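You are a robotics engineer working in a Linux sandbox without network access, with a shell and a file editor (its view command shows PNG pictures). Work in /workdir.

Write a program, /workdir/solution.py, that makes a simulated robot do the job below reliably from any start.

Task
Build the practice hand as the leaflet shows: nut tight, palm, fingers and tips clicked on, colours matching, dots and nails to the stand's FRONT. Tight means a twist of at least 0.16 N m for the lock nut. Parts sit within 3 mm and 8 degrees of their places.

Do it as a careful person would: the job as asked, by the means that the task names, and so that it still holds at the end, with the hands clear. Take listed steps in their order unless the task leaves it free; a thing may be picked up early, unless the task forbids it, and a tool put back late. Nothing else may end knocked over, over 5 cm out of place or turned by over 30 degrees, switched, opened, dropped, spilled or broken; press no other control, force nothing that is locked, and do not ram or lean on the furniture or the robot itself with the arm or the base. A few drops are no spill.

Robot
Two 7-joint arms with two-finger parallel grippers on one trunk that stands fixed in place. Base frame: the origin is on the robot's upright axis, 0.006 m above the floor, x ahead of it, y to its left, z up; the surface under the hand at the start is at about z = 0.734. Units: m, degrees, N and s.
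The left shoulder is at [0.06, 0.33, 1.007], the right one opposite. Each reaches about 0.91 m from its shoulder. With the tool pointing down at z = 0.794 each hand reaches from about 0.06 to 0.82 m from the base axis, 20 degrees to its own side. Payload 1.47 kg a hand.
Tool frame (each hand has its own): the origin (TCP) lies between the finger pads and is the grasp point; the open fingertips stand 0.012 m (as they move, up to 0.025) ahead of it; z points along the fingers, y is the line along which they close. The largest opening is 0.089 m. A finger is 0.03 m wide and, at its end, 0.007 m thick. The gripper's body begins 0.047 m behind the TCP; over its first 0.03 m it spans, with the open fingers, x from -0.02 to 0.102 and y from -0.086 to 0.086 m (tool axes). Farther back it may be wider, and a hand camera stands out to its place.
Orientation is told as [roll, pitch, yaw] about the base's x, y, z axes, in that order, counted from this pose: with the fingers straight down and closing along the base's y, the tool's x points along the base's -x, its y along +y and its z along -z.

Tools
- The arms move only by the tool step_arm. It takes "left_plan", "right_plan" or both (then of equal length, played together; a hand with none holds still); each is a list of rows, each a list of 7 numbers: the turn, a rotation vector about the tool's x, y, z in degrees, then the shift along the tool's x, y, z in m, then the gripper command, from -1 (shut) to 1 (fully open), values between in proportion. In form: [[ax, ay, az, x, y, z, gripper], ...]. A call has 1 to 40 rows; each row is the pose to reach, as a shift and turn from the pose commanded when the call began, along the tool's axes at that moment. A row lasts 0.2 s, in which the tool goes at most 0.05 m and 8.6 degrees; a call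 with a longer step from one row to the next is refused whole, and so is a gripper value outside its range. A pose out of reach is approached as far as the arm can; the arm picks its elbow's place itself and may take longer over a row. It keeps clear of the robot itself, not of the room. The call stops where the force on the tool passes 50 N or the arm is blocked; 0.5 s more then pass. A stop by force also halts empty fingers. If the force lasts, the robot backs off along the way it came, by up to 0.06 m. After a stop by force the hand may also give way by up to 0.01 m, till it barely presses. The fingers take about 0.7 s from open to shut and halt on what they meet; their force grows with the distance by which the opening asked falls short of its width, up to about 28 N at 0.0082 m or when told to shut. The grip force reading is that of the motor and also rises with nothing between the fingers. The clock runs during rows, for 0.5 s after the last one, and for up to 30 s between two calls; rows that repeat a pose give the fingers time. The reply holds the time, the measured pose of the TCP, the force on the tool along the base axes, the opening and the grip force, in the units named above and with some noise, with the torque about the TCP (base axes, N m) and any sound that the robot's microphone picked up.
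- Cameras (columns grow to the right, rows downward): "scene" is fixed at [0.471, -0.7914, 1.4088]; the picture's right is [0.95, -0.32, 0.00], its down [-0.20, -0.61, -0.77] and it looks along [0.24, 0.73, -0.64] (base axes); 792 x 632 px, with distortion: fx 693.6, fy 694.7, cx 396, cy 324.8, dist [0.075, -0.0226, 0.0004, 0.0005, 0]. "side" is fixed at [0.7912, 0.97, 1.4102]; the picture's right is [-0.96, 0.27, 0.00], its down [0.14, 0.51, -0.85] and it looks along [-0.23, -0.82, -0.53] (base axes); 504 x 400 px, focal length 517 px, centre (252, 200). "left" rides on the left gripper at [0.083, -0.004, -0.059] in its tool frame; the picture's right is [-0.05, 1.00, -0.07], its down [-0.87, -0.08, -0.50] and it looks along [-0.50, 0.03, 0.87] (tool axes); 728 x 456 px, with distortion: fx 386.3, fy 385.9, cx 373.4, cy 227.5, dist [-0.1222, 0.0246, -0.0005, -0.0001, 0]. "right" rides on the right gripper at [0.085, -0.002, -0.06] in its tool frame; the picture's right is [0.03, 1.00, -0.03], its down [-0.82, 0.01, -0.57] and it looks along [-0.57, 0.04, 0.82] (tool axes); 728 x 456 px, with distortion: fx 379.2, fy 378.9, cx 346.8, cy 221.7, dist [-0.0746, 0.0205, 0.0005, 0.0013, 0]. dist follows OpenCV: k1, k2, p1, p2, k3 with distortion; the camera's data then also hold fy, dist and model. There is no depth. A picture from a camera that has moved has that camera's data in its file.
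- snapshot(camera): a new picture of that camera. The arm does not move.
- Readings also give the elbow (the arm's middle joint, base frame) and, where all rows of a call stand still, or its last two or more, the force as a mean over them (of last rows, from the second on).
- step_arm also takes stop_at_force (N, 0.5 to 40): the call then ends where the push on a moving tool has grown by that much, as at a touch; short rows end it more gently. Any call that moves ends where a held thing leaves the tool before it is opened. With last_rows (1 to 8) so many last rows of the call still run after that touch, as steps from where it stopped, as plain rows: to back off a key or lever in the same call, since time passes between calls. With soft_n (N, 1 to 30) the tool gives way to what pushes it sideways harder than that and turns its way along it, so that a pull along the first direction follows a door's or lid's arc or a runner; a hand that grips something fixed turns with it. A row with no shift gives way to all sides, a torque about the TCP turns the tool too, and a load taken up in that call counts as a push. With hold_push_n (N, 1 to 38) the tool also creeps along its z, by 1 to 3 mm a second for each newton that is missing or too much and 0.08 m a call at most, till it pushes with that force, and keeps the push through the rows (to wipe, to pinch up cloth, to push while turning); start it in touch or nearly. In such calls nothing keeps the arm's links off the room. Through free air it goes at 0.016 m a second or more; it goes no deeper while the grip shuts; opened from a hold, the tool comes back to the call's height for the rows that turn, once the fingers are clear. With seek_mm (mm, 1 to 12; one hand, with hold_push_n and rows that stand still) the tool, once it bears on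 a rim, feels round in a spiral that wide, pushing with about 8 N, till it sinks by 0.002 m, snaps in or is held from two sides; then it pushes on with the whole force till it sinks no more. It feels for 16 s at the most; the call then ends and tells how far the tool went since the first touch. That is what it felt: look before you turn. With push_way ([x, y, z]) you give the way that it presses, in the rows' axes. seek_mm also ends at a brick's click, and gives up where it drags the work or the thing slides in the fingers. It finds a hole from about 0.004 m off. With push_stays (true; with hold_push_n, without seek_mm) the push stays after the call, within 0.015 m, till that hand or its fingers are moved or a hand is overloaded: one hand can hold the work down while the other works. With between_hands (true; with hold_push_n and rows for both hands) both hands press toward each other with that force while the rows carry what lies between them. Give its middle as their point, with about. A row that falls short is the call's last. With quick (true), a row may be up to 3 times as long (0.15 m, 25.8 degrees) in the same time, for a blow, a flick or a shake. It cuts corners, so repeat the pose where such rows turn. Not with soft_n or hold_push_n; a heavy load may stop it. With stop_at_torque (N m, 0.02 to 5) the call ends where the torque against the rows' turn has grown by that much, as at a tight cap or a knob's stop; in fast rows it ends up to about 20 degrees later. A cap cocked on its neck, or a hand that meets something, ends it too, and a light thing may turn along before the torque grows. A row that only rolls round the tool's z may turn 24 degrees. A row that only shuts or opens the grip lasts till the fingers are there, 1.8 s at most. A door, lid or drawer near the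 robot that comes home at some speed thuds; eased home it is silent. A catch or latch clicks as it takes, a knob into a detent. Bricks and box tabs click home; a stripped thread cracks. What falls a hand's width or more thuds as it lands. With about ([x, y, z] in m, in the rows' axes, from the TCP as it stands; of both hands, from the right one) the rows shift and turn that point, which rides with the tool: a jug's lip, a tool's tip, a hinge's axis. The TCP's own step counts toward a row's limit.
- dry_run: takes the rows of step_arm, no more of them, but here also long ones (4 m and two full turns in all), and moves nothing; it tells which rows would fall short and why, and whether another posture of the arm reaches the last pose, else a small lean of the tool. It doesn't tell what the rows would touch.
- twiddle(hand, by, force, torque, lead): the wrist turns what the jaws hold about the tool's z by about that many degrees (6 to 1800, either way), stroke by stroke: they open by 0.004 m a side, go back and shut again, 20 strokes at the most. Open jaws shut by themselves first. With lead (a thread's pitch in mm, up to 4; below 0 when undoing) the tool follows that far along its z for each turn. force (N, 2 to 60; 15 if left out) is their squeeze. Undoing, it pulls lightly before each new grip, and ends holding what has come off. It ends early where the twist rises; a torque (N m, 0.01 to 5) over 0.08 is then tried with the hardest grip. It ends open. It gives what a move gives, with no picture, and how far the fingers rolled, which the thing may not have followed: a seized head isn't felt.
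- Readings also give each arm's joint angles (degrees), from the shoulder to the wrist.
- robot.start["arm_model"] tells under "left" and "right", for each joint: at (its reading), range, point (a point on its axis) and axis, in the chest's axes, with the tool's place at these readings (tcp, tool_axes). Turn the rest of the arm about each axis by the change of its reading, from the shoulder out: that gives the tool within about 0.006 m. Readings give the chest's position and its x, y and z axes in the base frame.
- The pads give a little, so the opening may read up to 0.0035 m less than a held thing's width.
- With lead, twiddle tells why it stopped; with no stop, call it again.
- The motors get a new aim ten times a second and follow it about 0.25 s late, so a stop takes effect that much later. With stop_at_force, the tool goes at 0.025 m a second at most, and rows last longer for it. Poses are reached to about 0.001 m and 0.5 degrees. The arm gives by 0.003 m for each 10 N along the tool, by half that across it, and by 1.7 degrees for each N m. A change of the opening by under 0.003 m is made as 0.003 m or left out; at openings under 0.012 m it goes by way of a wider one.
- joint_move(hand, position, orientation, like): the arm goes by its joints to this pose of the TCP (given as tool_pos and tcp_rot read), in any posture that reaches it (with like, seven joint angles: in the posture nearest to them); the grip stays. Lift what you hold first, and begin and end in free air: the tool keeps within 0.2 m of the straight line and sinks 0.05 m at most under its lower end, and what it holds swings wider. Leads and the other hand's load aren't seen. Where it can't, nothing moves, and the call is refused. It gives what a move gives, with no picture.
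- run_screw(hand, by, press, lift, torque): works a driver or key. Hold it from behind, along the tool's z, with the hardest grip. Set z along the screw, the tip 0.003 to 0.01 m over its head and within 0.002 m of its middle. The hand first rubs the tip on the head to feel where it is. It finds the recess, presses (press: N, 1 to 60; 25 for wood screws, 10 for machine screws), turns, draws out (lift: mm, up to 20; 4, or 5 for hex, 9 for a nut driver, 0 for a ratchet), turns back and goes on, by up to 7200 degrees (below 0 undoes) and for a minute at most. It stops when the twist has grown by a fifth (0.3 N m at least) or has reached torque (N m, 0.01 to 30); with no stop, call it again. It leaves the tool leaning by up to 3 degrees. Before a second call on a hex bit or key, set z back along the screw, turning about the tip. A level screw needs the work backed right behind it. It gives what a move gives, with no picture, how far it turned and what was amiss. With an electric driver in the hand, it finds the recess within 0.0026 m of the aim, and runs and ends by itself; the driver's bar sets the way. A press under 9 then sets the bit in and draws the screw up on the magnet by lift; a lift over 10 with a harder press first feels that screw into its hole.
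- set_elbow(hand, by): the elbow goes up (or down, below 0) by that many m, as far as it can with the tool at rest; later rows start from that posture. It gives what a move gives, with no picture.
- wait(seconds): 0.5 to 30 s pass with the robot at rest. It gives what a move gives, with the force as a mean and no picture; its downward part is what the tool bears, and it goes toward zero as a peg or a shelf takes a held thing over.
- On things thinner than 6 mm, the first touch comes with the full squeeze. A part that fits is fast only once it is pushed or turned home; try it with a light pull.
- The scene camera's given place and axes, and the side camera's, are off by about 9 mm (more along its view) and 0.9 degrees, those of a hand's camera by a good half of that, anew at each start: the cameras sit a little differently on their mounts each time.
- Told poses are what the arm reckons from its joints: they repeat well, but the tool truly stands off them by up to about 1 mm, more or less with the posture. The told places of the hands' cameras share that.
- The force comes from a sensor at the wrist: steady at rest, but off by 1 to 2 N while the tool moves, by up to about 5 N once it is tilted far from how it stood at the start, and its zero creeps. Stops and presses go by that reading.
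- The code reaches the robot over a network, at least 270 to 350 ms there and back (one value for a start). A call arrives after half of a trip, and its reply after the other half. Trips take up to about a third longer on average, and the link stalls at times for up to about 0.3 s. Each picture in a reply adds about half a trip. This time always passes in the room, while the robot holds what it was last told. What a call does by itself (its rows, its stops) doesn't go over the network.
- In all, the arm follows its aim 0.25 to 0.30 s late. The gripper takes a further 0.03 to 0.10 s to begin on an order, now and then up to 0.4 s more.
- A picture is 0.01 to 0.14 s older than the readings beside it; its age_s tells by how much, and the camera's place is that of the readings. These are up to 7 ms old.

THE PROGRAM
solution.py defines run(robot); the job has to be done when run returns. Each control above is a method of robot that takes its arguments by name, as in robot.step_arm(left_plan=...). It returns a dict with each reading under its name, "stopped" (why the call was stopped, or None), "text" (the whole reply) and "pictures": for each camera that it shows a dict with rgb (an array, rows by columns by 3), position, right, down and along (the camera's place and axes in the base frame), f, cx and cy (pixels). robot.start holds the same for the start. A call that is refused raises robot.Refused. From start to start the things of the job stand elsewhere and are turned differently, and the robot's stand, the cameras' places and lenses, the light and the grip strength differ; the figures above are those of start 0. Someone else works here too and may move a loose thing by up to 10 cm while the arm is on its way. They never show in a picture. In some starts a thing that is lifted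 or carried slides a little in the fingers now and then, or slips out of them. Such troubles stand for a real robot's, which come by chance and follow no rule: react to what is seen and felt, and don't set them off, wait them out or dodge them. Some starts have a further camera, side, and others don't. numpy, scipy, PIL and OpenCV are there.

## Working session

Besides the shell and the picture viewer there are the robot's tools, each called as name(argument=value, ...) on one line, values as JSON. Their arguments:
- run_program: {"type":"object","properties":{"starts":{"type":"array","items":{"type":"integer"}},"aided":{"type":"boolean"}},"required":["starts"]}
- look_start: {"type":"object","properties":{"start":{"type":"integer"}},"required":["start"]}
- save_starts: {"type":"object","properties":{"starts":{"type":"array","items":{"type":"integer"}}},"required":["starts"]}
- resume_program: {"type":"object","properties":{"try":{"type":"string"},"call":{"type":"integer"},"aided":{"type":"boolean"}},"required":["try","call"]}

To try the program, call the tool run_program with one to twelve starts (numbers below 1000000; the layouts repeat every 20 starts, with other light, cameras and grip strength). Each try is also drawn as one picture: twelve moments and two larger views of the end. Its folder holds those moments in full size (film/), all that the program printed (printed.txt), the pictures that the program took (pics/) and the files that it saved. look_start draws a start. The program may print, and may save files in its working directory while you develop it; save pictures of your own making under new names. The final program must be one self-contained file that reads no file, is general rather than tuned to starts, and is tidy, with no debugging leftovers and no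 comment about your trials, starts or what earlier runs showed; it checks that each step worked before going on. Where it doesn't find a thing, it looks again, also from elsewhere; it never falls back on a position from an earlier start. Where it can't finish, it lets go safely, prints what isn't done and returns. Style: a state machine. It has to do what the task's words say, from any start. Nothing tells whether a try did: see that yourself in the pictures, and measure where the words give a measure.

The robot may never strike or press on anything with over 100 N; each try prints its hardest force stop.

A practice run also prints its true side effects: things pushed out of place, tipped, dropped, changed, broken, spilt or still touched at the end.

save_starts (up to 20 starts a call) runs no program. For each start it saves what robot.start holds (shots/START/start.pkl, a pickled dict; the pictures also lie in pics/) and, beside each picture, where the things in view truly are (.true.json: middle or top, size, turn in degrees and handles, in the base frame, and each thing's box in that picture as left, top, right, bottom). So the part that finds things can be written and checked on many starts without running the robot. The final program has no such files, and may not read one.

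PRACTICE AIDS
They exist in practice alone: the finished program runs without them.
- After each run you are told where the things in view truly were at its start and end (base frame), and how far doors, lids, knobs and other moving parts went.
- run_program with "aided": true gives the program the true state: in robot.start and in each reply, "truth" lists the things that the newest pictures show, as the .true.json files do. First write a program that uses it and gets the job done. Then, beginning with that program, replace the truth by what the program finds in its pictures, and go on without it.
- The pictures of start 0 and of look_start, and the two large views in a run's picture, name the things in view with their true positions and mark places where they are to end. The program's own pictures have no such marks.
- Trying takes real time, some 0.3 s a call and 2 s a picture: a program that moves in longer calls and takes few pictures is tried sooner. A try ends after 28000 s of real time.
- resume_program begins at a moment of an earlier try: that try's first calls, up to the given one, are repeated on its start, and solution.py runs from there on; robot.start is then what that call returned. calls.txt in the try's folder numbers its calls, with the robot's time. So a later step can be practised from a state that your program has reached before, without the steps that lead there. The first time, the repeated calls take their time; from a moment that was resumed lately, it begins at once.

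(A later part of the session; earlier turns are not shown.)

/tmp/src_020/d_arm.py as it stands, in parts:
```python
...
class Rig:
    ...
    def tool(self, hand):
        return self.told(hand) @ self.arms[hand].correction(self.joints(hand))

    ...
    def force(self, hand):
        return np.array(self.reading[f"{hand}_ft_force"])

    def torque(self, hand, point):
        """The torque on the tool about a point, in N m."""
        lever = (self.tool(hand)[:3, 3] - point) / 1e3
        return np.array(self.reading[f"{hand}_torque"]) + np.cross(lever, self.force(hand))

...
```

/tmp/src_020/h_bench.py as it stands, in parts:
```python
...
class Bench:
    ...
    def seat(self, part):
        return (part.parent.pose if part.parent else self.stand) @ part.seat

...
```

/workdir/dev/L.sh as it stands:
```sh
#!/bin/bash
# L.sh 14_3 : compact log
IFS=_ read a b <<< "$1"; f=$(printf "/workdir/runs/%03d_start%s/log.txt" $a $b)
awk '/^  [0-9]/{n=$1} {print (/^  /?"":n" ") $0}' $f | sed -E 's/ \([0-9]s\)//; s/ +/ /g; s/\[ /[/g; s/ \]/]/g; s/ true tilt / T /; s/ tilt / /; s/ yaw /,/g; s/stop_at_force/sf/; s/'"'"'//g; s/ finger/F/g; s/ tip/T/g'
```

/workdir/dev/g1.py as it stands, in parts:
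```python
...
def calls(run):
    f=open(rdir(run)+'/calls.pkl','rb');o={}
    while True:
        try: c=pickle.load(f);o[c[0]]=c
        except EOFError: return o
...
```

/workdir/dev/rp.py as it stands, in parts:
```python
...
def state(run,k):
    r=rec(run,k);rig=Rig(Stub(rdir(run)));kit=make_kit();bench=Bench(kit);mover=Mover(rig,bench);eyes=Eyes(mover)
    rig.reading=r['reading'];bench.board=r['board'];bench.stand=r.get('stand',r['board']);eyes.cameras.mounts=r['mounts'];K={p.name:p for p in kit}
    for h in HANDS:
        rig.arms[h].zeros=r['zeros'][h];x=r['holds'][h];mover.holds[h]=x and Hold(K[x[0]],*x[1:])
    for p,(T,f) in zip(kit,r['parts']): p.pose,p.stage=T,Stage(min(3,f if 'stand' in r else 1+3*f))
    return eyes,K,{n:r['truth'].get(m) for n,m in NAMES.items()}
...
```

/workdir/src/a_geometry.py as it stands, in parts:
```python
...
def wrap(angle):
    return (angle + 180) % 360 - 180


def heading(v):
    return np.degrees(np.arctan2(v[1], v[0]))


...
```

```bash
cd /workdir && cat src/e_view.py src/f_fit.py src/n_eyes.py
```

```text
# ---------------------------------------------------------------- pictures

# Each colour's ranges of hue, saturation and lightness, reckoned from the board's grey.
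COLOURS = {"skin": ((-64, -24), (0.17, 0.5), (-0.4, 2)), "brass": ((-95, -60), (0.45, 3), (-0.9, 2)),
           "black": ((-180, 180), (-1, 0.08), (-4, -0.33)), "white": ((-180, 180), (-1, 0.14), (0.2, 2)),
           "steel": ((-180, 180), (-1, 0.1), (-4, 2)), "hole": ((-180, 180), (-1, 3), (-4, -0.3)),
           "red": ((-22, 10), (0.55, 3), (-0.9, 0.6)), "pink": ((3, 26), (0.3, 0.75), (0.0, 2)),
           "purple": ((38, 70), (0.2, 3), (-1.2, 0.7)), "teal": ((155, 215), (0.12, 3), (-1.2, 0.7)),
           "yellow": ((-95, -66), (0.42, 3), (-0.5, 2))}


def within(value, low, high, soft):
    """1 inside a range, falling to 0 over soft beyond it."""
    return np.clip(1 + np.minimum(value - low, high - value) / soft, 0, 1)


class View:
    """One picture with its camera."""

    def __init__(self, picture, hand=None, joints=None):
        self.hand, self.joints, self.tool = hand, joints, None
        self.rgb = np.ascontiguousarray(picture["rgb"], np.uint8)
        self.smooth = cv2.GaussianBlur(self.rgb.astype(np.float32), (0, 0), 0.7)
        self.size = np.array(self.rgb.shape[1::-1])
        self.focal = np.array([picture["f"], picture.get("fy", picture["f"])])
        self.centre = np.array([picture["cx"], picture["cy"]]) - 0.5
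        self.dist = np.array(picture.get("dist", np.zeros(5)), float)
        axes = np.c_[picture["right"], picture["down"], picture["along"]]
        self.told = pose(Rotation.from_matrix(axes).as_matrix(), np.array(picture["position"]) * 1e3)
        self.pose = self.told
        self.grey = np.ones(3)
        self.blockers = []

    def project(self, points, base=WORLD):
        c = apply(inv(self.pose) @ base, points)
        depth = np.maximum(c[..., 2], 1.0)
        x, y = np.clip(c[..., 0] / depth, -2.5, 2.5), np.clip(c[..., 1] / depth, -2.5, 2.5)
        k1, k2, p1, p2, k3 = self.dist
        r = np.minimum(x * x + y * y, 2.5)
        gain = 1 + r * (k1 + r * (k2 + r * k3)) + 2 * (p1 * y + p2 * x)
        return np.stack([x * gain + p2 * r, y * gain + p1 * r], -1) * self.focal + self.centre

    def rays(self, pixels):
        """The directions of pixels, in the camera's axes."""
        flat = ((np.asarray(pixels, float) - self.centre) / self.focal).reshape(-1, 1, 2)
        flat = cv2.undistortPointsIter(flat, np.eye(3), self.dist, None, None, (3, 30, 1e-8))
        return unit(np.c_[flat[:, 0], np.ones(len(flat))])

    def inside(self, pixels, border=3):
        return ((pixels > border) & (pixels < self.size - 1 - border)).all(-1)

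    def shows(self, points, others=(), margin=1.0):
        """Which of the points are in the picture and behind no gripper or other thing."""
        shown = self.inside(self.project(points))
        eye, middle = self.pose[:3, 3], points.mean(0)
        spread = norm(points - middle).max() + margin
        for shape, T in (*self.blockers, *others):
            back = inv(T)
            here, at, local = apply(back, eye), apply(back, middle), apply(back, points)
            way = unit(at - here)
            for solid in shape.solids:
                off = solid.middle - here
                if off @ off - (off @ way) ** 2 < (solid.radius + spread) ** 2:
                    shown &= ~solid.crossed(local, here, margin)
        return shown

    def covered(self, things, margin):
        """A mask of the pixels that things cover, widened by a margin in pixels."""
        mask = np.zeros(self.rgb.shape[:2], np.uint8)
        for shape, T in things:
            for solid in shape.solids:
                if apply(inv(self.pose) @ T, solid.corners)[:, 2].min() > 2:
                    hull = cv2.convexHull(self.project(solid.corners, T).round().astype(np.int32))
                    cv2.fillConvexPoly(mask, hull, 1)
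                    cv2.polylines(mask, [hull], True, 1, 2 * margin + 1)
        return mask

    @cached_property
    def free(self):
        return self.covered(self.blockers, 4) == 0

    def sample(self, pixels):
        """The colours at pixels, scaled so that the board's grey is 1."""
        flat = pixels.astype(np.float32).reshape(len(pixels), -1, 2)
        colours = cv2.remap(self.smooth, flat, None, cv2.INTER_LINEAR, borderMode=cv2.BORDER_REPLICATE)
        return colours.reshape(pixels.shape[:-1] + (3,)) / np.float32(self.grey)

    @cached_property
    def tones(self):
        """Each pixel's redness, blueness and lightness, as logarithms."""
        red, green, blue = cv2.split(np.log(self.smooth / np.float32(self.grey) + np.float32(0.05)))
        return cv2.merge([red - green, blue - green, np.maximum(red, np.maximum(green, blue))])


def likeness(colour, tones):
    """How well tones match a colour, from 0 to 1."""
    hues, saturations, lightnesses = COLOURS[colour]
    redness, blueness, lightness = np.moveaxis(tones, -1, 0)
    middle = sum(hues) / 2
    return (within(middle + wrap(heading((redness, blueness)) - middle), *hues, 10)
            * within(np.hypot(redness, blueness), *saturations, max(0.06, 0.3 * saturations[0]))
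            * within(lightness, *lightnesses, 0.2))


# ---------------------------------------------------------------- fitting shapes to pictures

CONTRAST = np.array([[0.33, 0.33, 0.33], [1, -1, 0], [0.5, 0.5, -1]], np.float32).T


def outline(shape, T, view, others=()):
    """The visible points of a shape's outlines, in its own axes, and their normals in the picture."""
    eye, found = apply(inv(T), view.pose[:3, 3]), [np.zeros((0, 5))]
    for piece in shape.solids + shape.marks:
        flat = isinstance(piece, Mark)
        if piece.colour is None or flat and unit(eye - piece.middle) @ piece.normal < piece.steep:
            continue
        pixels = view.project(piece.corners, T)
        first = cv2.convexHull(pixels.astype(np.float32), returnPoints=False)[:, 0]
        second = np.roll(first, -1)
        sides = pixels[second] - pixels[first]
        run = np.r_[0, np.cumsum(norm(sides) + 1e-6)]
        count = int(min(run[-1] / 2.5, 150)) + 1
        at = (np.arange(count) + 0.5) / count * run[-1]
        k = np.searchsorted(run, at) - 1
        t = ((at - run[k]) / (run[k + 1] - run[k]))[:, None]
        points = piece.corners[first[k]] * (1 - t) + piece.corners[second[k]] * t
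        hidden = np.zeros(count, bool)
        for solid in shape.solids:
            if solid is not piece and not (flat and solid.distance(piece.middle) < 0.6):
                hidden |= solid.crossed(points, eye, -0.3 if flat else 0.3, behind=solid.colour == piece.colour)
        found.append(np.c_[points, unit(sides[k][:, ::-1] * [1, -1])][~hidden])
    found = np.vstack(found)
    if len(found):
        found = found[view.shows(apply(T, found[:, :3]), others)]
    return found[:, :3], found[:, 3:]


def edges(view, pixels, normals, reach):
    """How far along each normal the nearest strong edge lies, and how clear it is (0 to 1)."""
    steps = np.arange(-reach - 1.5, reach + 1.6, 0.5)
    line = pixels[:, None] + normals[:, None] * steps[:, None]
    along = (normals[:, ::-1] * [1, -1])[:, None]
    profile = (view.sample(line - along) + view.sample(line) + view.sample(line + along)) @ CONTRAST / 3
    slope, steps = norm(profile[:, 4:] - profile[:, :-4]), steps[3:-3]
    before, here, after = slope[:, :-2], slope[:, 1:-1], slope[:, 2:]
    merit = (here >= before) * (here > after) * here * np.exp(-0.85 * (steps / reach) ** 2)
    best = np.arange(len(merit)), merit.argmax(1)
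    a, b, c = before[best], here[best], after[best]
    offset = steps[best[1]] + 0.25 * np.clip((a - c) / np.minimum(a - 2 * b + c, -1e-9), -1, 1)
    return offset, np.clip((b - 0.04) / 0.15, 0, 1) * (merit[best] > 0)


def robust_step(slopes, offsets, trust, reach, spread, moved):
    """The least-squares step that explains the offsets, heeding no outliers and straying little from the start."""
    prior, step = 1 / np.maximum(spread, 1e-3) ** 2, np.zeros(len(moved))
    for scale in np.array([0.6, 0.4, 0.25, 0.25]) * reach:
        weighted = slopes.T * (trust / (1 + ((offsets - slopes @ step) / scale) ** 2))
        step = np.linalg.solve(weighted @ slopes + np.diag(prior), weighted @ offsets - prior * moved)
    return step


def refine(shape, T, views, spread, others=(), reaches=(6, 4, 3, 2, 2), axes=WORLD, pivot=None):
    """The pose near T that lays a shape's outlines on the pictures' edges.

    spread tells how far T may be off: three angles about the pivot and three lengths, along the given axes.
    """
    moved = np.zeros(6)
    centre = pose(axes[:3, :3], apply(T, shape.middle if pivot is None else pivot))

    def placed(x):
        return centre @ pose(turn(x[:3]), x[3:]) @ inv(centre) @ T

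    for reach in reaches:
        now, nearby = placed(moved), [placed(moved + d) for d in 0.01 * np.eye(6)]
        rows = [np.zeros((0, 8))]
        for view in views:
            points, normals = outline(shape, now, view, others)
            if len(points) > 3:
                pixels = view.project(points, now)
                slopes = [((view.project(points, P) - pixels) * normals).sum(1) * 100 for P in nearby]
                rows.append(np.column_stack([*slopes, *edges(view, pixels, normals, reach)]))
        rows = np.vstack(rows)
        moved += robust_step(rows[:, :6], rows[:, 6], 0.5 * rows[:, 7], reach, spread, moved)
    return placed(moved)


def support(shape, T, views, others=()):
    """The share of a shape's visible outlines that lies on edges of the pictures."""
    hits = [np.zeros(6)]
    for view in views:
        points, normals = outline(shape, T, view, others)
        if len(points):
            offset, clear = edges(view, view.project(points, T), normals, 4)
            slack = 0.7 + 0.4 * view.focal[0] / norm(T[:3, 3] - view.pose[:3, 3])
            hits.append(clear * np.exp(-0.5 * (offset / slack) ** 2))
    return np.concatenate(hits).mean()


# ---------------------------------------------------------------- looking

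# The views of one side of the table: how far out, the azimuth and slope of the sight line, and the camera's roll.
SURVEY = ((0.0, -15, 52, 0), (0.4, -70, 58, 0), (1.0, -10, 65, 0), (1.0, 0, 90, -70), (0.6, 75, 66, -100), (0.0, 0, 90, 40))
SIDE = {"left": 1, "right": -1}


def close_fit(part):
    """How well a part has to match from close by: a keyed one better, but less so after setbacks."""
    return GOOD_FIT + part.shape.keyed * max(0.12 - 0.02 * part.setbacks, 0)


class Eyes:
    """Takes the hand cameras to where they can see, and keeps what is known of the parts up to date."""

    def __init__(self, mover):
        self.mover, self.rig, self.bench = mover, mover.rig, mover.bench
        self.cameras = Cameras(mover.rig)

    def visit(self, hand, options):
        """Goes to the first of some postures that can be reached. Tells whether there was one."""
        for posture, _ in options:
            if posture is not None and (route := self.mover.route(hand, posture)):
                with suppress(Refusal):
                    self.mover.travel(hand, posture, route)
                    return True
        return False

    def snap(self, hand):
        self.rig.settle()
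        return self.cameras.snap(hand)

    def sweep(self, offset):
        """Views of the whole table from both hands."""
        views = []
        for hand, side in SIDE.items():
            self.mover.park(OTHER[hand])
            for out, azimuth, slope, roll in SURVEY:
                target = np.array([690, 90 + side * (60 + 270 * out), 750]) + offset
                outward = unit((target - self.rig.arms[hand].shoulder) * [1, 1, 0])
                ways = [unit(downward(side * azimuth, slope) + lean * outward) for lean in (0, 0.2, 0.5, 1)]
                rolls = side * roll + np.array([-15, 0, 15])
                if self.visit(hand, (self.mover.viewpoint(hand, target, way, 325 / -way[2], rolls) for way in ways)):
                    views.append(self.snap(hand))
        return views

    def first_survey(self, views):
        """Finds the board, the stand and the parts, and by them where the cameras truly sit."""
        calibration, board = Calibration(self.cameras, views), find_board(views)
        if board is None:
            raise Trouble("the board is not to be seen")
        board, = calibration.adjust([(BOARD, board)], (6, 4, 3, 2))
        self.bench.board = self.bench.stand = board
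        for hand in HANDS:
            self.cameras.greys[hand][:] = balance([view for view in views if view.hand == hand], board)
        Finder(self.bench, views).find(self.bench.parts)
        sure = [part for part in self.bench.parts if part.pose is not None and self.match(part, views_of(views, part.centre)) > 0.5]
        board, *poses = calibration.adjust([(BOARD, board)] + [(part.shape, part.pose) for part in sure], (3, 2))
        self.bench.board = self.bench.stand = board
        for part, T in zip(sure, poses):
            part.pose = T

    def survey(self, offset):
        """Looks the whole table over for the stand and all loose parts."""
        views = self.sweep(offset)
        if self.bench.board is None:
            return self.first_survey(views)
        if not self.bench.surveyed:
            stand = find_stand(views, self.bench.built(), self.bench.stand)
            if stand is None:
                raise Trouble("the stand is not to be seen")
            self.bench.move_stand(stand)
        loose = [part for part in self.bench.parts if part.stage is Stage.LOOSE]
        for part in loose:
            part.pose = None
        Finder(self.bench, views).find(loose)

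    def match(self, part, views):
        return quality(part.shape, part.pose, views, self.bench.things([part]))

    def close_views(self, target, distance):
        """Views of a place from two sides."""
        hand = min(HANDS, key=lambda h: norm(target - self.rig.arms[h].shoulder))
        self.mover.park(OTHER[hand])
        azimuth, views = heading(target - self.rig.arms[hand].shoulder), []
        for side in (1, -1):
            options = (self.mover.viewpoint(hand, target, downward(azimuth + side * turned, slope), distance * scale)
                       for scale in (1, 1.3) for turned, slope in ((50, 48), (30, 48), (60, 65), (20, 65), (15, 35)))
            if self.visit(hand, (option for option in options if option[0] is not None and self.sees(hand, option[0], target))):
                views.append(self.snap(hand))
        return views

    def sees(self, hand, posture, target):
        """Whether no other thing hides a place from a hand's camera in a posture."""
        eye = (self.rig.arms[hand].forward(posture)[0] @ self.cameras.mounts[hand])[:3, 3]
        return not any(solid.crossed(apply(inv(T), [target]), apply(inv(T), eye), 6)[0]
                       for shape, T in self.bench.things() if shape.distance(apply(inv(T), [target])) > 7
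                       for solid in shape.solids)

    def search(self, part):
        """Looks for a lost part where it was last seen: on its seat, if that is near, and all around."""
        place, seat = part.last_seen.copy(), self.bench.seat(part)
        if norm(place[:2] - seat[:2, 3]) < 60:
            fit, T = self.on_seat(part, self.close_views(apply(seat, part.shape.middle), 220))
            if fit > GOOD_FIT:
                part.pose, part.stage = T, Stage.MOUNTED
                return
        place[2] = self.bench.ground(place)
        Finder(self.bench, self.close_views(place, 320), close_fit(part)).find([part])
        part.last_seen = None

    def inspect(self, part):
        """Looks closely where a part is thought to be. If another lies there, the two were mixed up."""
        place, hint = part.centre, part.pose
        views = self.close_views(place, 160 + part.shape.radius)
        before = {p: p.pose for p in self.bench.parts if p is not part and part.parent and p.parent and p.stage is Stage.LOOSE}
        place[2] = self.bench.ground(place)
        part.lose()
        Finder(self.bench, views, close_fit(part)).assign([part, *before], [place], hint)
        if part.pose is None:
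            part.pose = next((T for p, T in before.items() if p.pose is not T), None)
            raise Trouble(f"the {part.name} is not where it seemed to be")

    def confirm(self, part, hand):
        """Makes sure that a part still lies before a hand, and corrects its pose."""
        views, others = [self.snap(hand)], self.bench.things([part])
        upright = is_upright(part.pose)
        part.pose = refine(part.shape, part.pose, views, (0.5, 0.5, 4, 1, 1, 0.4) if upright else (4, 0.7, 3, 1, 1, 0.4), others,
                           (8, 5, 3, 2), pose(frame(Z, X if upright else part.pose[:3, 2])))
        if self.match(part, views) < 0.2:
            part.lose()
            raise Trouble(f"the {part.name} is no longer where it was")

    def held(self):
        """The shapes and poses of what the hands hold."""
        return [(hold.part.shape, self.mover.held_pose(hand)) for hand, hold in self.mover.holds.items() if hold]

    def sight_held(self, hand, views=None, tool=None):
        """Measures how a part sits in the jaws."""
        hold, views = self.mover.holds[hand], views or [self.snap(hand)]
        tool, shape, others = self.rig.tool(hand) if tool is None else tool, hold.part.shape, self.bench.things()
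        T = tool @ hold.gripped
        axes = pose(frame(T[:3, 2], tool[:3, 1]))
        loose = np.array((2, 1, 6 * shape.keyed, 0.3, 1.2, 1.2) if len(views) == 1 else (3, 2, 6 * shape.keyed, 1, 2, 2))
        firm = loose * (0.4, 0.25, 0.15, 0.5, 1, 1) if hold.part.is_tip else loose
        fits = [refine(shape, T, views, firm, others, (7, 5, 3, 2), axes),
                refine(shape, tool @ hold.pose, views, loose, others, (20, 14, 9, 5, 3, 2), axes)]
        if shape is PALM:
            fits += [refine(shape, T @ pose(rot(2, roll)), views, loose, others, (7, 5, 3, 2), axes) for roll in (-20, 20)]
        elif hold.part.is_finger and len(views) > 1:
            fits.append(set_roll(shape, fits[0], views, others))
        merits = np.array([quality(shape, fit, views, others) for fit in fits])
        merits[1:] *= 0.75 if hold.part.is_tip else 0.9
        hold.pose = inv(tool) @ fits[merits.argmax()]
        if merits.argmax():
            hold.gripped = hold.pose
        return merits.max()

    def watch(self, hand, part):
        """Brings a hand's camera before the stand, where it sees a part's seat and, if it can, the part's dot."""
        target = apply(self.bench.seat(part), part.travel * Z)
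        front = heading(self.bench.stand[:3, 1])
        busy, hold = self.rig.tool(OTHER[hand]), self.mover.holds[OTHER[hand]]
        own = unit(target - apply(busy, self.cameras.mounts[OTHER[hand]][:3, 3]))
        dot = apply(hold.pose, part.shape.marks[0].corners)

        def cost(way):
            eye = apply(inv(busy), target - 215 * way)
            hidden = np.any([solid.crossed(dot, eye, 1.5) for solid in gripper_shape(round(hold.width)).solids], 0).mean()
            return abs(way @ own) + 0.3 * SIDE[hand] * way[1] + 0.01 * abs(heading(way) - front) + 0.6 * hidden * part.is_finger

        ways = sorted((downward(front + azimuth, slope) for azimuth in range(-60, 61, 20) for slope in (12, 25)), key=cost)
        return self.visit(hand, (self.mover.viewpoint(hand, target, way, distance, (-30, 0, 30, 180))
                                 for distance in (215, 260) for way in ways))

    def track(self, views, part):
        """Corrects the stand's pose, which may shift as a part is put on."""
        built, others = self.bench.built(), self.bench.loose() + (self.held() or [(part.shape, self.bench.seat(part))])
        spread = (0, 0, 3 if built.marks else 0.3, 2, 2, 0)
        fits = [refine(built, self.bench.stand, views, spread, others, reaches[first:])
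                for reaches in [(28, 20, 13, 9, 6, 4, 2)] for first in (4, 2, 0)]
        merit, T = max(((support(built, T, views, others), T) for T in fits), key=itemgetter(0))
        if merit < 0.3:
            self.bench.surveyed = False
            raise Trouble("the stand is not where it was")
        self.bench.move_stand(T)

    def anchor(self, view, part):
        """Shifts a view's camera so that it shows the peg for a part just where that is thought to be."""
        shape, T = (part.parent.shape, part.parent.pose) if part.parent else (STAND, self.bench.stand)
        others = [thing for thing in self.bench.things() if thing[0] is not shape] + self.held()
        top = apply(part.seat, part.travel * Z)
        seen = refine(shape, T, [view], (0.7, 0.7, 0, 0.7, 0.7, 0.5), others, (6, 4, 3, 2), pivot=top)
        view.pose = shift(apply(T, top) - apply(seen, top)) @ view.pose

    def aim(self, hands):
        """The tool's pose that puts the part in the first hand on its seat, as the hands' cameras see the two."""
        hand, part = hands[0], self.mover.holds[hands[0]].part
        views = [self.snap(h) for h in hands]
        if len(views) > 1:
            self.track(views, part)
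        for view in views:
            self.anchor(view, part)
        tool = views[0].pose @ inv(self.cameras.mounts[hand])
        self.sight_held(hand, views, tool)
        tally = agreement(part.shape, tool @ self.mover.holds[hand].pose, views, self.bench.things())
        seen, due = sum((tally[mark.colour] for mark in part.shape.marks if mark.colour not in STRESS), np.zeros(2))
        if seen < 0.3 * (due - 20):
            raise Trouble(f"the {part.name} doesn't show its colour to the front")
        return self.rig.tool(hand) @ inv(tool) @ self.mover.tool_for(hand, self.bench.seat(part), not part.shape.keyed)

    def on_seat(self, part, views):
        """How well some views show a part on or just over its seat, and in which pose."""
        self.track(views, part)
        for view in views:
            self.anchor(view, part)
        seat, others = self.bench.seat(part), self.bench.things([part])
        fits = [refine(part.shape, seat @ shift(height * Z), views, (2, 2, 4 * part.shape.keyed, 1, 1, 2), others, (7, 5, 3, 2))
                for height in (0, 0.7 * part.proud)]
        return max(((quality(part.shape, T, views, others), T) for T in fits), key=itemgetter(0))

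    def review(self, part, hands=()):
        """How far a part stands off its seat, seen from where some hands are or else from close by."""
        fit, T = self.on_seat(part, [self.snap(hand) for hand in hands]) if len(hands) > 1 else (0, None)
        if fit < GOOD_FIT:
            fit, T = self.on_seat(part, self.close_views(part.centre, 220))
        if fit < 0.6 * GOOD_FIT:
            part.lose()
            raise Trouble(f"the {part.name} is not on its seat")
        part.pose = T
        return apart(self.bench.seat(part), T)
```

```bash
cd /workdir/dev && ./L.sh 22_106 | awk '/tighten/{f=1} f' | grep -v snap | head -120 | cut -c1-170 | tail -75
```

```text
 389 t743 step_ l [724.3 81.7 850.5] F [-4.4 0.6 6.4] Tz0.08 w40.5 
 390 t745 step_ l [724.5 81.7 850.4] F [-4.5 0.5 6.7] Tz0.08 w40.5 
 391 t746 step_ l [724.4 81.6 850.4] F [-4.3 0.4 6.9] Tz0.08 w40.5 
 392 t748 step_ l [724.4 81.6 850.4] F [-4.5 0.4 7.] Tz0.09 w40.5 
 393 t749 step_ l [724.4 81.5 850.4] F [-5. 0.7 6.6] Tz0.08 w40.5 
 394 t750 step_ l [724.4 81.5 850.4] F [-4.6 0.7 6.9] Tz0.07 w40.5 
 395 t752 step_ l [724.4 81.5 850.4] F [-3.1 -0.9 6.3] Tz0.08 w40.5 
 396 t753 step_ l [724.4 81.5 850.3] F [-4.6 0.1 7.] Tz0.06 w40.5 
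 397 t755 step_ l [724.4 81.5 850.3] F [-2.2 -1.2 6.2] Tz0.09 w40.5 
397 stroke 0.16
 398 t756 step_ l [724.4 81.5 850.4] F [-1.2 0.3 -0.4] Tz0.06 w49.2 
 399 t760 step_ l [725.7 83.8 852.1] F [-0.8 0.5 -0.7] Tz-0.08 w49.2 
 400 t762 step_ l [725.1 83.4 851.8] F [-1. 0.1 -0.6] Tz-0.06 w41.1 
 401 t765 step_ l [724.7 82.2 851.2] F [-2.4 0. 0.1] Tz0.05 w41.1 {stop_at_torque: 0.3} 
 402 t767 step_ l [724.8 82.2 851.2] F [-4.6 0.5 8.2] Tz0.04 w41.1 
 403 t769 step_ l [724.8 82.2 851.2] F [-5.1 0.7 7.8] Tz0.08 w41.1 
 404 t770 step_ l [724.7 82.2 851.2] F [-4.8 0.7 7.6] Tz0.05 w41.1 
 405 t772 step_ l [724.7 82.2 851.2] F [-4.5 0.8 7.7] Tz0.04 w41.1 
 406 t773 step_ l [724.7 82.2 851.2] F [-4.3 1. 7.9] Tz0.06 w41.1 
 407 t774 step_ l [724.7 82.2 851.1] F [-5.3 1. 8.2] Tz0.10 w41.1 
 408 t776 step_ l [724.7 82.1 851.1] F [-4.6 0.8 8.] Tz0.06 w41.1 
 409 t777 step_ l [724.7 82.1 851.1] F [-5.3 0.7 8.1] Tz0.05 w41.1 
 410 t779 step_ l [724.7 82.1 851.1] F [-4.9 0.7 8.2] Tz0.05 w41.1 
 411 t780 step_ l [724.7 82.1 851.1] F [-4.6 0.8 8.5] Tz0.08 w41.1 
 412 t782 step_ l [724.7 82.1 851.1] F [-4.8 0.8 8.5] Tz0.08 w41.1 
412 stroke 0.16
 413 t783 step_ l [724.7 82.1 851.1] F [-1. 0.2 -0.5] Tz0.06 w50.1 
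 414 t787 step_ l [725.7 83. 850.9] F [-1. 0.2 -0.5] Tz-0.07 w50.1 
 415 t789 step_ l [725.5 83.5 851.1] F [-1. 0.1 -0.5] Tz-0.06 w42.0 
 416 t792 step_ l [725. 81.7 850.3] F [-0.7 -1.4 -0.4] Tz0.07 w42.0 {stop_at_torque: 0.3} 
 417 t794 step_ l [725. 81.7 850.2] F [-0.9 -2.3 7.] Tz0.06 w42.0 
 418 t796 step_ l [725. 81.7 850.2] F [-1.5 -2. 6.8] Tz0.09 w42.0 
 419 t797 step_ l [725. 81.7 850.2] F [-1.7 -1.6 6.7] Tz0.04 w42.0 
 420 t798 step_ l [725. 81.6 850.2] F [-1.4 -1.6 6.5] Tz0.09 w42.0 
 421 t800 step_ l [725. 81.6 850.2] F [-1.3 -1.5 6.5] Tz0.09 w42.0 
 422 t801 step_ l [725. 81.6 850.2] F [-1.1 -1.6 6.6] Tz0.06 w42.0 
 423 t803 step_ l [724.9 81.6 850.2] F [-0.9 -1.9 6.3] Tz0.07 w42.0 
 424 t804 step_ l [724.9 81.6 850.2] F [-1.1 -2. 6.2] Tz0.07 w42.0 
 425 t806 step_ l [724.9 81.5 850.2] F [-1.5 -2.1 6.7] Tz0.08 w42.0 
 426 t807 step_ l [724.9 81.5 850.2] F [-1.3 -2. 6.9] Tz0.08 w42.0 
 427 t809 step_ l [724.9 81.5 850.2] F [-1.3 -1.8 6.9] Tz0.07 w42.0 
427 stroke 0.14
 428 t810 step_ l [724.8 81.6 850.1] F [-1. 0.3 -0.6] Tz0.03 w49.5 
 429 t814 step_ l [726.1 84.1 851.1] F [-0.7 0.1 -0.3] Tz-0.06 w50.1 
 430 t816 step_ l [725.8 83.6 851.8] F [-0.9 0.2 -0.5] Tz-0.07 w41.1 
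 431 t819 step_ l [725. 81.9 850.9] F [-3. 0.3 0.] Tz0.03 w41.1 {stop_at_torque: 0.3} 
431 stroke 0.09
 432 t820 step_ l [725.3 82.4 850.2] F [-0.8 0.5 -0.4] Tz0.02 w50.1 
 433 t824 step_ l [726. 83.5 851.1] F [-0.4 0.3 -0.7] Tz-0.07 w50.1 
 434 t826 step_ l [725.5 83.7 851.9] F [-0.8 0.3 -0.6] Tz-0.08 w41.7 
 435 t829 step_ l [725.1 81.9 851.1] F [-2.4 0.1 0.1] Tz0.02 w41.7 {stop_at_torque: 0.3} 
435 stroke 0.09
 436 t830 step_ l [725.4 82.4 850.3] F [-0.7 0.2 -0.5] Tz0.03 w49.5 
 437 t834 step_ l [726.3 83.5 851.9] F [-0.6 -0.1 -0.5] Tz-0.06 w49.5 
 438 t836 step_ l [725.8 83.7 851.6] F [-0.9 0.4 -0.2] Tz-0.08 w41.1 
 439 t839 step_ l [725. 81.9 850.9] F [-0.4 -1.3 -0.3] Tz0.04 w41.1 {stop_at_torque: 0.3} 
439 stroke 0.10
 440 t840 step_ l [725.1 83. 850.5] F [-1. 0.3 -0.4] Tz0.04 w50.1 
 441 t844 step_ l [725.6 83.1 851.] F [-1. 0.4 -0.2] Tz-0.08 w50.1 
 442 t846 step_ l [725.7 83.4 851.3] F [-1. 0.2 -0.1] Tz-0.05 w41.7 
 443 t849 step_ l [724.9 82. 850.7] F [-3.1 0.2 -0.5] Tz0.05 w41.7 {stop_at_torque: 0.3} 
 444 t851 step_ l [725. 82. 850.6] F [-3.5 0. 6.8] Tz0.03 w41.7 
 445 t852 step_ l [725. 81.9 850.6] F [-2. -0.9 6.5] Tz0.08 w41.7 
 446 t854 step_ l [725. 81.9 850.6] F [-2. -0.8 6.4] Tz0.07 w41.7 
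 447 t855 step_ l [724.9 81.9 850.6] F [-2.7 -0.5 6.5] Tz0.07 w41.7 
 448 t857 step_ l [724.9 81.9 850.6] F [-2.2 -0.9 6.2] Tz0.07 w41.7 
 449 t858 step_ l [724.9 81.9 850.6] F [-1.9 -1.2 6.2] Tz0.07 w41.7 
 450 t860 step_ l [724.9 81.9 850.6] F [-2. -1.3 6.2] Tz0.07 w41.7 
 451 t861 step_ l [724.9 81.9 850.6] F [-2.7 -1. 6.] Tz0.08 w41.7 
 452 t863 step_ l [724.9 81.9 850.6] F [-2.6 -0.9 5.7] Tz0.09 w41.7 
 453 t864 step_ l [724.9 81.9 850.6] F [-1.9 -0.9 5.8] Tz0.07 w41.7 
 454 t866 step_ l [724.9 81.9 850.6] F [-2.1 -0.8 5.9] Tz0.08 w41.7 
454 stroke 0.16
 455 t867 step_ l [724.8 81.9 850.6] F [-1. 0.4 -0.8] Tz0.04 w49.5 
 456 t871 step_ l [726.5 84.1 852.4] F [-0.7 0.4 -0.5] Tz-0.08 w49.5 
```

```bash
cd /workdir/dev && cat g1.py w1.py rp.py s1.py f1.py ed.py e19.py; ls
```

```text
from s1 import *
def calls(run):
    f=open(rdir(run)+'/calls.pkl','rb');o={}
    while True:
        try: c=pickle.load(f);o[c[0]]=c
        except EOFError: return o
if __name__=='__main__':
  run=sys.argv[1];C=calls(run);ims=[]
  for k in map(int,sys.argv[3:]):
    eyes,K,TR=state(run,k);p=K[sys.argv[2]];v=getview(run,k);h=v.hand;rig=eyes.rig
    eyes.snap=lambda h:v;T0=p.pose;eyes.confirm(p,h);print('confirm moved',(p.pose-T0)[:3,3])
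    rig.reading=C[k+1][3];T=rig.tool(h);w=round(rig.opening(h));print(len(C[k+1][2][h+'_plan']),'rows',C[k+1][3]['text'][:400])
    L=apply(inv(T)@p.pose,p.shape.cloud);print(k,'gaps',box_gaps(gripper_boxes(w,w),L).round(1),'stretch',rig.arms[h].stretch(T),'low',apply(T,box_corners(gripper_boxes(w,w))[:2])[...,2].min(1)-eyes.bench.board[2,3],'\n',(inv(p.pose)@T).round(2))
    ims+=[crop(v,[(p.shape,p.pose)],apply(p.pose,15*Z),70,440)]
  M(ims,3)
from rp import *
# when did things move (by truth)?
for run in sys.argv[1:]:
    last={};k0=0
    for k in ids(run):
        r=rec(run,k)
        for n,t in r['truth'].items():
            c=np.array(t['centre'])*1e3
            if n in last and norm(c-last[n][0])>2.5 and ('stand' in n or 'board' in n or n not in NAMES.values() or norm(c-last[n][0])<110 and abs(c[2]-last[n][0][2])<12) and 'towel' not in n: print(run,last[n][1],k,n,(c-last[n][0]).round())
            if n not in last or norm(c-last[n][0])>2.5: last[n]=c,k0
            last[n]=last[n][0],k
from data import *
class Stub(Replay):
    def __init__(s,run):
        n=int(run.split('start')[1]);f=run+'/start.pkl'
        s.start=pickle.load(open(f if os.path.exists(f) else f'/workdir/shots/{n}/start.pkl','rb'))
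def rdir(run): return run if '/' in run else '/workdir/runs/%03d_start%s'%(int(run.split('_')[0]),run.split('_')[1])
def rec(run,k): return pickle.load(open(f'{rdir(run)}/v{k:04d}.pkl','rb'))
def ids(run): return sorted(int(f[-8:-4]) for f in glob.glob(rdir(run)+'/v0*.pkl')+glob.glob(rdir(run)+'/v1*.pkl')+glob.glob(rdir(run)+'/v2*.pkl'))
def getview(run,k):
    r=rec(run,k);v=View(dict(r['pic'],rgb=cv2.imdecode(r['pic']['rgb'],1)),r['hand'],r['joints']);v.pose,v.tool,v.grey=r['pose'],r['tool'],r['grey']
    v.blockers=[(gripper_shape(round(r['openings'][h]),h!=v.hand),r['tools'][h]) for h in HANDS];v.rec=r;v.id=k
    return v
def state(run,k):
    r=rec(run,k);rig=Rig(Stub(rdir(run)));kit=make_kit();bench=Bench(kit);mover=Mover(rig,bench);eyes=Eyes(mover)
    rig.reading=r['reading'];bench.board=r['board'];bench.stand=r.get('stand',r['board']);eyes.cameras.mounts=r['mounts'];K={p.name:p for p in kit}
    for h in HANDS:
        rig.arms[h].zeros=r['zeros'][h];x=r['holds'][h];mover.holds[h]=x and Hold(K[x[0]],*x[1:])
    for p,(T,f) in zip(kit,r['parts']): p.pose,p.stage=T,Stage(min(3,f if 'stand' in r else 1+3*f))
    return eyes,K,{n:r['truth'].get(m) for n,m in NAMES.items()}
def M(ims,cols,labels=None): mont(ims,cols,'/workdir/v/m.png',labels=labels)
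from rp import *
def crop(v,things,c,half,px=420,draw=True):
    m=v.project(c);s=px/(2*half*v.focal[0]/norm(c-v.pose[:3,3]))
    im=cv2.warpAffine(v.rgb,np.array([[s,0,px/2-s*m[0]],[0,s,px/2-s*m[1]]]),(px,px),flags=cv2.INTER_CUBIC)
    for sh,T in things if draw else []:
        P,N=outline(sh,T,v,[t for t in things if t[0] is not sh])
        for q in (v.project(P,T)-m)*s+px/2: cv2.circle(im,(int(q[0]*16),int(q[1]*16)),14,(0,255,0),-1,cv2.LINE_AA,4)
    return im
if __name__=='__main__':
  ims=[]
  for a in sys.argv[1:]:
    run,k=a.split(':');k=int(k);eyes,K,TR=state(run,k);v=getview(run,k);held=eyes.held()
    ims.append(crop(v,held+eyes.bench.things(),held[0][1][:3,3]+5*Z,35,400))
  M(ims,min(4,len(ims)),sys.argv[1:])
from s1 import *
# rectified top of the stand's foot
ims=[];lab=[]
for a in sys.argv[1:]:
    run,k=a.split(':');k=[i for i in ids(run) if i<=int(k)][-1];eyes,K,TR=state(run,k);v=getview(run,k)
    P=grid(np.arange(-65,65,.4),np.arange(65,-65,-.4))+FOOT_TOP*Z;P=P if P[0,1,0]!=P[0,0,0] else P.transpose(1,0,2)
    u=v.project(P,eyes.bench.stand).astype(np.float32);ims.append(cv2.remap(v.rgb,u[...,0],u[...,1],cv2.INTER_CUBIC));lab.append(f'{run}:{k}')
M(ims,4,lab)
def sub(f,a,b,n=1):
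    f='/workdir/'+f;s=open(f).read(); assert a in s,(f,a); open(f,'w').write(s.replace(a,b,n))
def between(f,a,b,new):
    f='/workdir/'+f;s=open(f).read();i=s.index(a);j=s.index(b,i) if b else len(s);open(f,'w').write(s[:i]+new+s[j:])


def run(robot):
    watchdog(600); job, K = resumed(robot, '16_16', 328); H = job.hands; rig = H.rig; h = 'left'; p = K['thumb tip']
    rig.call('wait', seconds=1)
    goal = rig.tool(h); goal[:3, 3] = [727.6, 80.2, 943.1]; _S['aim'] = goal @ job.mover.holds[h].pose
    print(H.slide_on(h, goal, 0)); H.push_home(h, goal); print(p.fast)
    print(job.eyes.review(p, ['left', 'right']))
    print(_S['truth']['red nail fingertip'], _S['truth']['practice thumb'])
I.sh
L.sh
a.txt
a1.py
b.txt
ba.py
ba4.pkl
base0.py
boards.pkl
build.sh
c1.py
c2.py
c3.py
cal.pkl
cal10.pkl
cal11.pkl
cal12.pkl
cal14.pkl
cal17.pkl
cal2.pkl
cal20.pkl
cal21.pkl
cal26.pkl
cal3.pkl
cal4.pkl
cal5.pkl
cal7.pkl
cal8.pkl
cal9.pkl
col1.py
col2.py
cols.pkl
d4.py
data.py
e1.py
e15.py
e17.py
e18.py
e19.py
ed.py
ex1.py
ex2.py
ex3.py
f1.py
fake.py
found10.pkl
found11.pkl
found12.pkl
found14.pkl
found17.pkl
found2.pkl
found20.pkl
found21.pkl
found26.pkl
found3.pkl
found4.pkl
found5.pkl
found7.pkl
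found8.pkl
found9.pkl
full.py
g1.py
g2.py
g3.py
h1.py
h2.py
held.pkl
i1.py
i2.py
kin0.py
logger.py
m1.py
mon.sh
mont.py
p1.py
p2.py
p3.py
q1.py
q2.py
r1.py
rel.py
resume.py
rp.py
s1.py
s2.py
s3.py
s4.py
sf1.py
sf2.py
sf3.py
shapefit.py
t1.py
t2.py
t3.py
t4.py
t5.py
t6.py
t7.py
t8.py
t9.py
truths.py
w1.py
x1.py
```

```bash
cd /workdir/dev && cat > n1.py <<'E'
from g1 import *
# nut strokes: yaw turned, torque about the axis
for run in sys.argv[1:]:
    C=calls(run);ks=[k for k in C if C[k][2].get('stop_at_torque')]
    k0=[i for i in ids(run) if i<ks[0]][-1];k1=[i for i in ids(run) if i>ks[-1]]
    eyes,K,TR=state(run,k0);rig=eyes.rig;ax=eyes.bench.seat(K['nut'])[:3,3];h='left' if 'left_plan' in C[ks[0]][2] else 'right'
    def S(k):
        rig.reading=C[k][3];T=rig.tool(h);return heading(T[:3,1]),rig.torque(h,ax)[2],rig.force(h),T[2,3]
    st=lambda k:(lambda t:(np.round(np.array(t['centre'][:2])*1e3,1).tolist(),t['yaw']))(rec(run,k)['truth']['practice hand stand'])
    print(run,h,len(ks),'strokes; stand',st(k0),[st(k) for k in k1[:12]][-1])
    for k in ks[-3:]:
        a=S(k-1);s=f' {k} start {a[1]:.2f}:';j=k
        while True:
            b=S(j);op=C[j][3][h+'_gripper_width']>.046;s+=f" {'|open ' if op else ''}{wrap(a[0]-b[0]):.1f}°/{b[1]:.2f}"+('*' if C[j][3]['stopped'] else '');j+=1
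            if op: break
        print(s,'F',S(k)[2].round(0),S(j-2)[2].round(0))
E
timeout 600 python n1.py 22_101 22_104 22_106 22_107 22_115 22_116 22_118 22_119; ls ../runs | tail -40 | tr '\n' ' '
```

```text
22_101 left 15 strokes; stand ([707.0, 106.0], -96.0) ([707.0, 106.0], -96.0)
 286 start -0.01: 149.9°/0.03 |open 150.0°/-0.01 F [1. 2. 0.] [1. 2. 0.]
 290 start 0.00: 150.1°/0.02 |open 150.1°/-0.01 F [1. 2. 0.] [1. 2. 0.]
 294 start -0.01: 139.4°/-0.46* 138.7°/-0.32 139.5°/0.48 |open 139.6°/-0.01 F [2. 2. 0.] [-2.  0.  9.]
22_104 left 25 strokes; stand ([702.0, 62.0], -94.0) ([701.0, 62.0], -94.0)
 325 start 0.01: 89.8°/0.00 |open 89.9°/-0.02 F [4. 0. 2.] [4. 0. 2.]
 329 start 0.03: 90.1°/0.01 |open 89.9°/-0.01 F [ 4. -1.  1.] [ 4. -1.  1.]
 333 start 0.04: 77.6°/-0.37* 77.1°/-0.12 77.9°/0.38 |open 78.0°/-0.01 F [ 1.  1. -1.] [ 0. -1.  6.]
22_106 left 25 strokes; stand ([724.0, 83.0], -89.0) ([721.0, 86.0], -99.0)
 516 start -0.07: 89.8°/0.07 90.1°/0.03 90.8°/0.06 91.4°/0.03 92.4°/0.05 93.3°/0.05 94.0°/0.05 95.1°/0.05 95.8°/0.08 96.5°/0.06 97.5°/0.05 98.2°/0.06 |open 98.2°/0.04 F [-0. -1. -1.] [-4. -1.  6.]
 531 start -0.08: 89.9°/0.04 |open 89.9°/0.02 F [-0. -1. -0.] [-0. -1. -0.]
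 535 start -0.07: 89.7°/0.41 89.8°/0.20 |open 89.9°/0.04 F [ 0. -6. -0.] [-0. -5.  6.]
22_107 left 25 strokes; stand ([722.0, 47.0], -87.0) ([723.0, 48.0], -94.0)
 424 start 0.02: 89.9°/-0.00 |open 89.9°/0.02 F [-1. -2.  0.] [-1. -2.  0.]
 428 start 0.02: 89.6°/0.05 |open 89.5°/0.02 F [-1. -3.  1.] [-1. -3.  1.]
 432 start -0.02: 88.7°/0.51 89.0°/0.34 |open 88.9°/0.00 F [-1.  1.  0.] [-1.  2.  8.]
22_115 left 15 strokes; stand ([678.0, 192.0], -88.0) ([678.0, 192.0], -88.0)
 328 start 0.03: 150.0°/0.05 |open 150.0°/0.01 F [-1.  2.  0.] [-1.  2.  0.]
 332 start 0.00: 149.8°/-0.01 |open 149.7°/0.02 F [-0.  0.  0.] [-0.  0.  0.]
 336 start 0.01: 149.0°/0.63 149.5°/0.55 |open 149.5°/0.02 F [ 0. -2.  0.] [-1. -2.  9.]
22_116 left 25 strokes; stand ([734.0, 138.0], -88.0) ([735.0, 138.0], -88.0)
 320 start -0.04: 89.8°/-0.05 |open 89.7°/-0.01 F [0. 1. 0.] [0. 1. 0.]
 324 start -0.05: 89.8°/0.02 |open 89.8°/-0.02 F [-1.  0.  1.] [-1.  0.  1.]
 328 start -0.06: 73.9°/-0.17* 73.5°/0.07 73.5°/0.52 |open 73.5°/-0.03 F [2. 1. 1.] [1. 0. 7.]
22_118 left 15 strokes; stand ([698.0, 92.0], -88.0) ([698.0, 92.0], -88.0)
 280 start 0.01: 150.3°/0.04 |open 149.9°/0.01 F [ 0.  3. -0.] [ 0.  3. -0.]
 284 start 0.02: 150.1°/0.04 |open 149.9°/0.00 F [1. 3. 2.] [1. 3. 2.]
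 288 start 0.01: 139.2°/-0.46* 138.7°/-0.14 138.9°/0.36 |open 138.9°/0.00 F [ 2.  2. -1.] [2. 0. 7.]
22_119 left 16 strokes; stand ([702.0, 200.0], -59.0) ([702.0, 199.0], -59.0)
 433 start 0.00: 149.9°/0.03 |open 150.0°/0.00 F [-2.  3.  0.] [-2.  3.  0.]
 437 start 0.00: 140.4°/-0.21* 140.2°/-0.01 141.0°/0.15 141.5°/0.08 142.8°/0.04 143.6°/0.09 144.5°/0.17 145.2°/0.13 145.8°/0.26 146.4°/0.21 146.7°/0.24 147.3°/0.13 |open 147.4°/0.00 F [2. 1. 0.] [ 0. -0.  8.]
 452 start -0.11: 8.2°/-0.41* 7.6°/-0.00 7.8°/0.47 |open 7.9°/0.00 F [-0.  2.  0.] [ 0. -0.  8.]
010_start3 010_start7 011_start2 012_start2 013_start2 014_start14 014_start3 014_start4 014_start5 015_start0 015_start1 015_start10 015_start11 015_start12 015_start2 015_start6 015_start7 015_start8 015_start9 016_start13 016_start16 016_start2 016_start3 016_start5 016_start6 016_start7 016_start8 017_start16 018_start16 019_start16 020_start16 021_start16 022_start101 022_start104 022_start106 022_start107 022_start115 022_start116 022_start118 022_start119 
```

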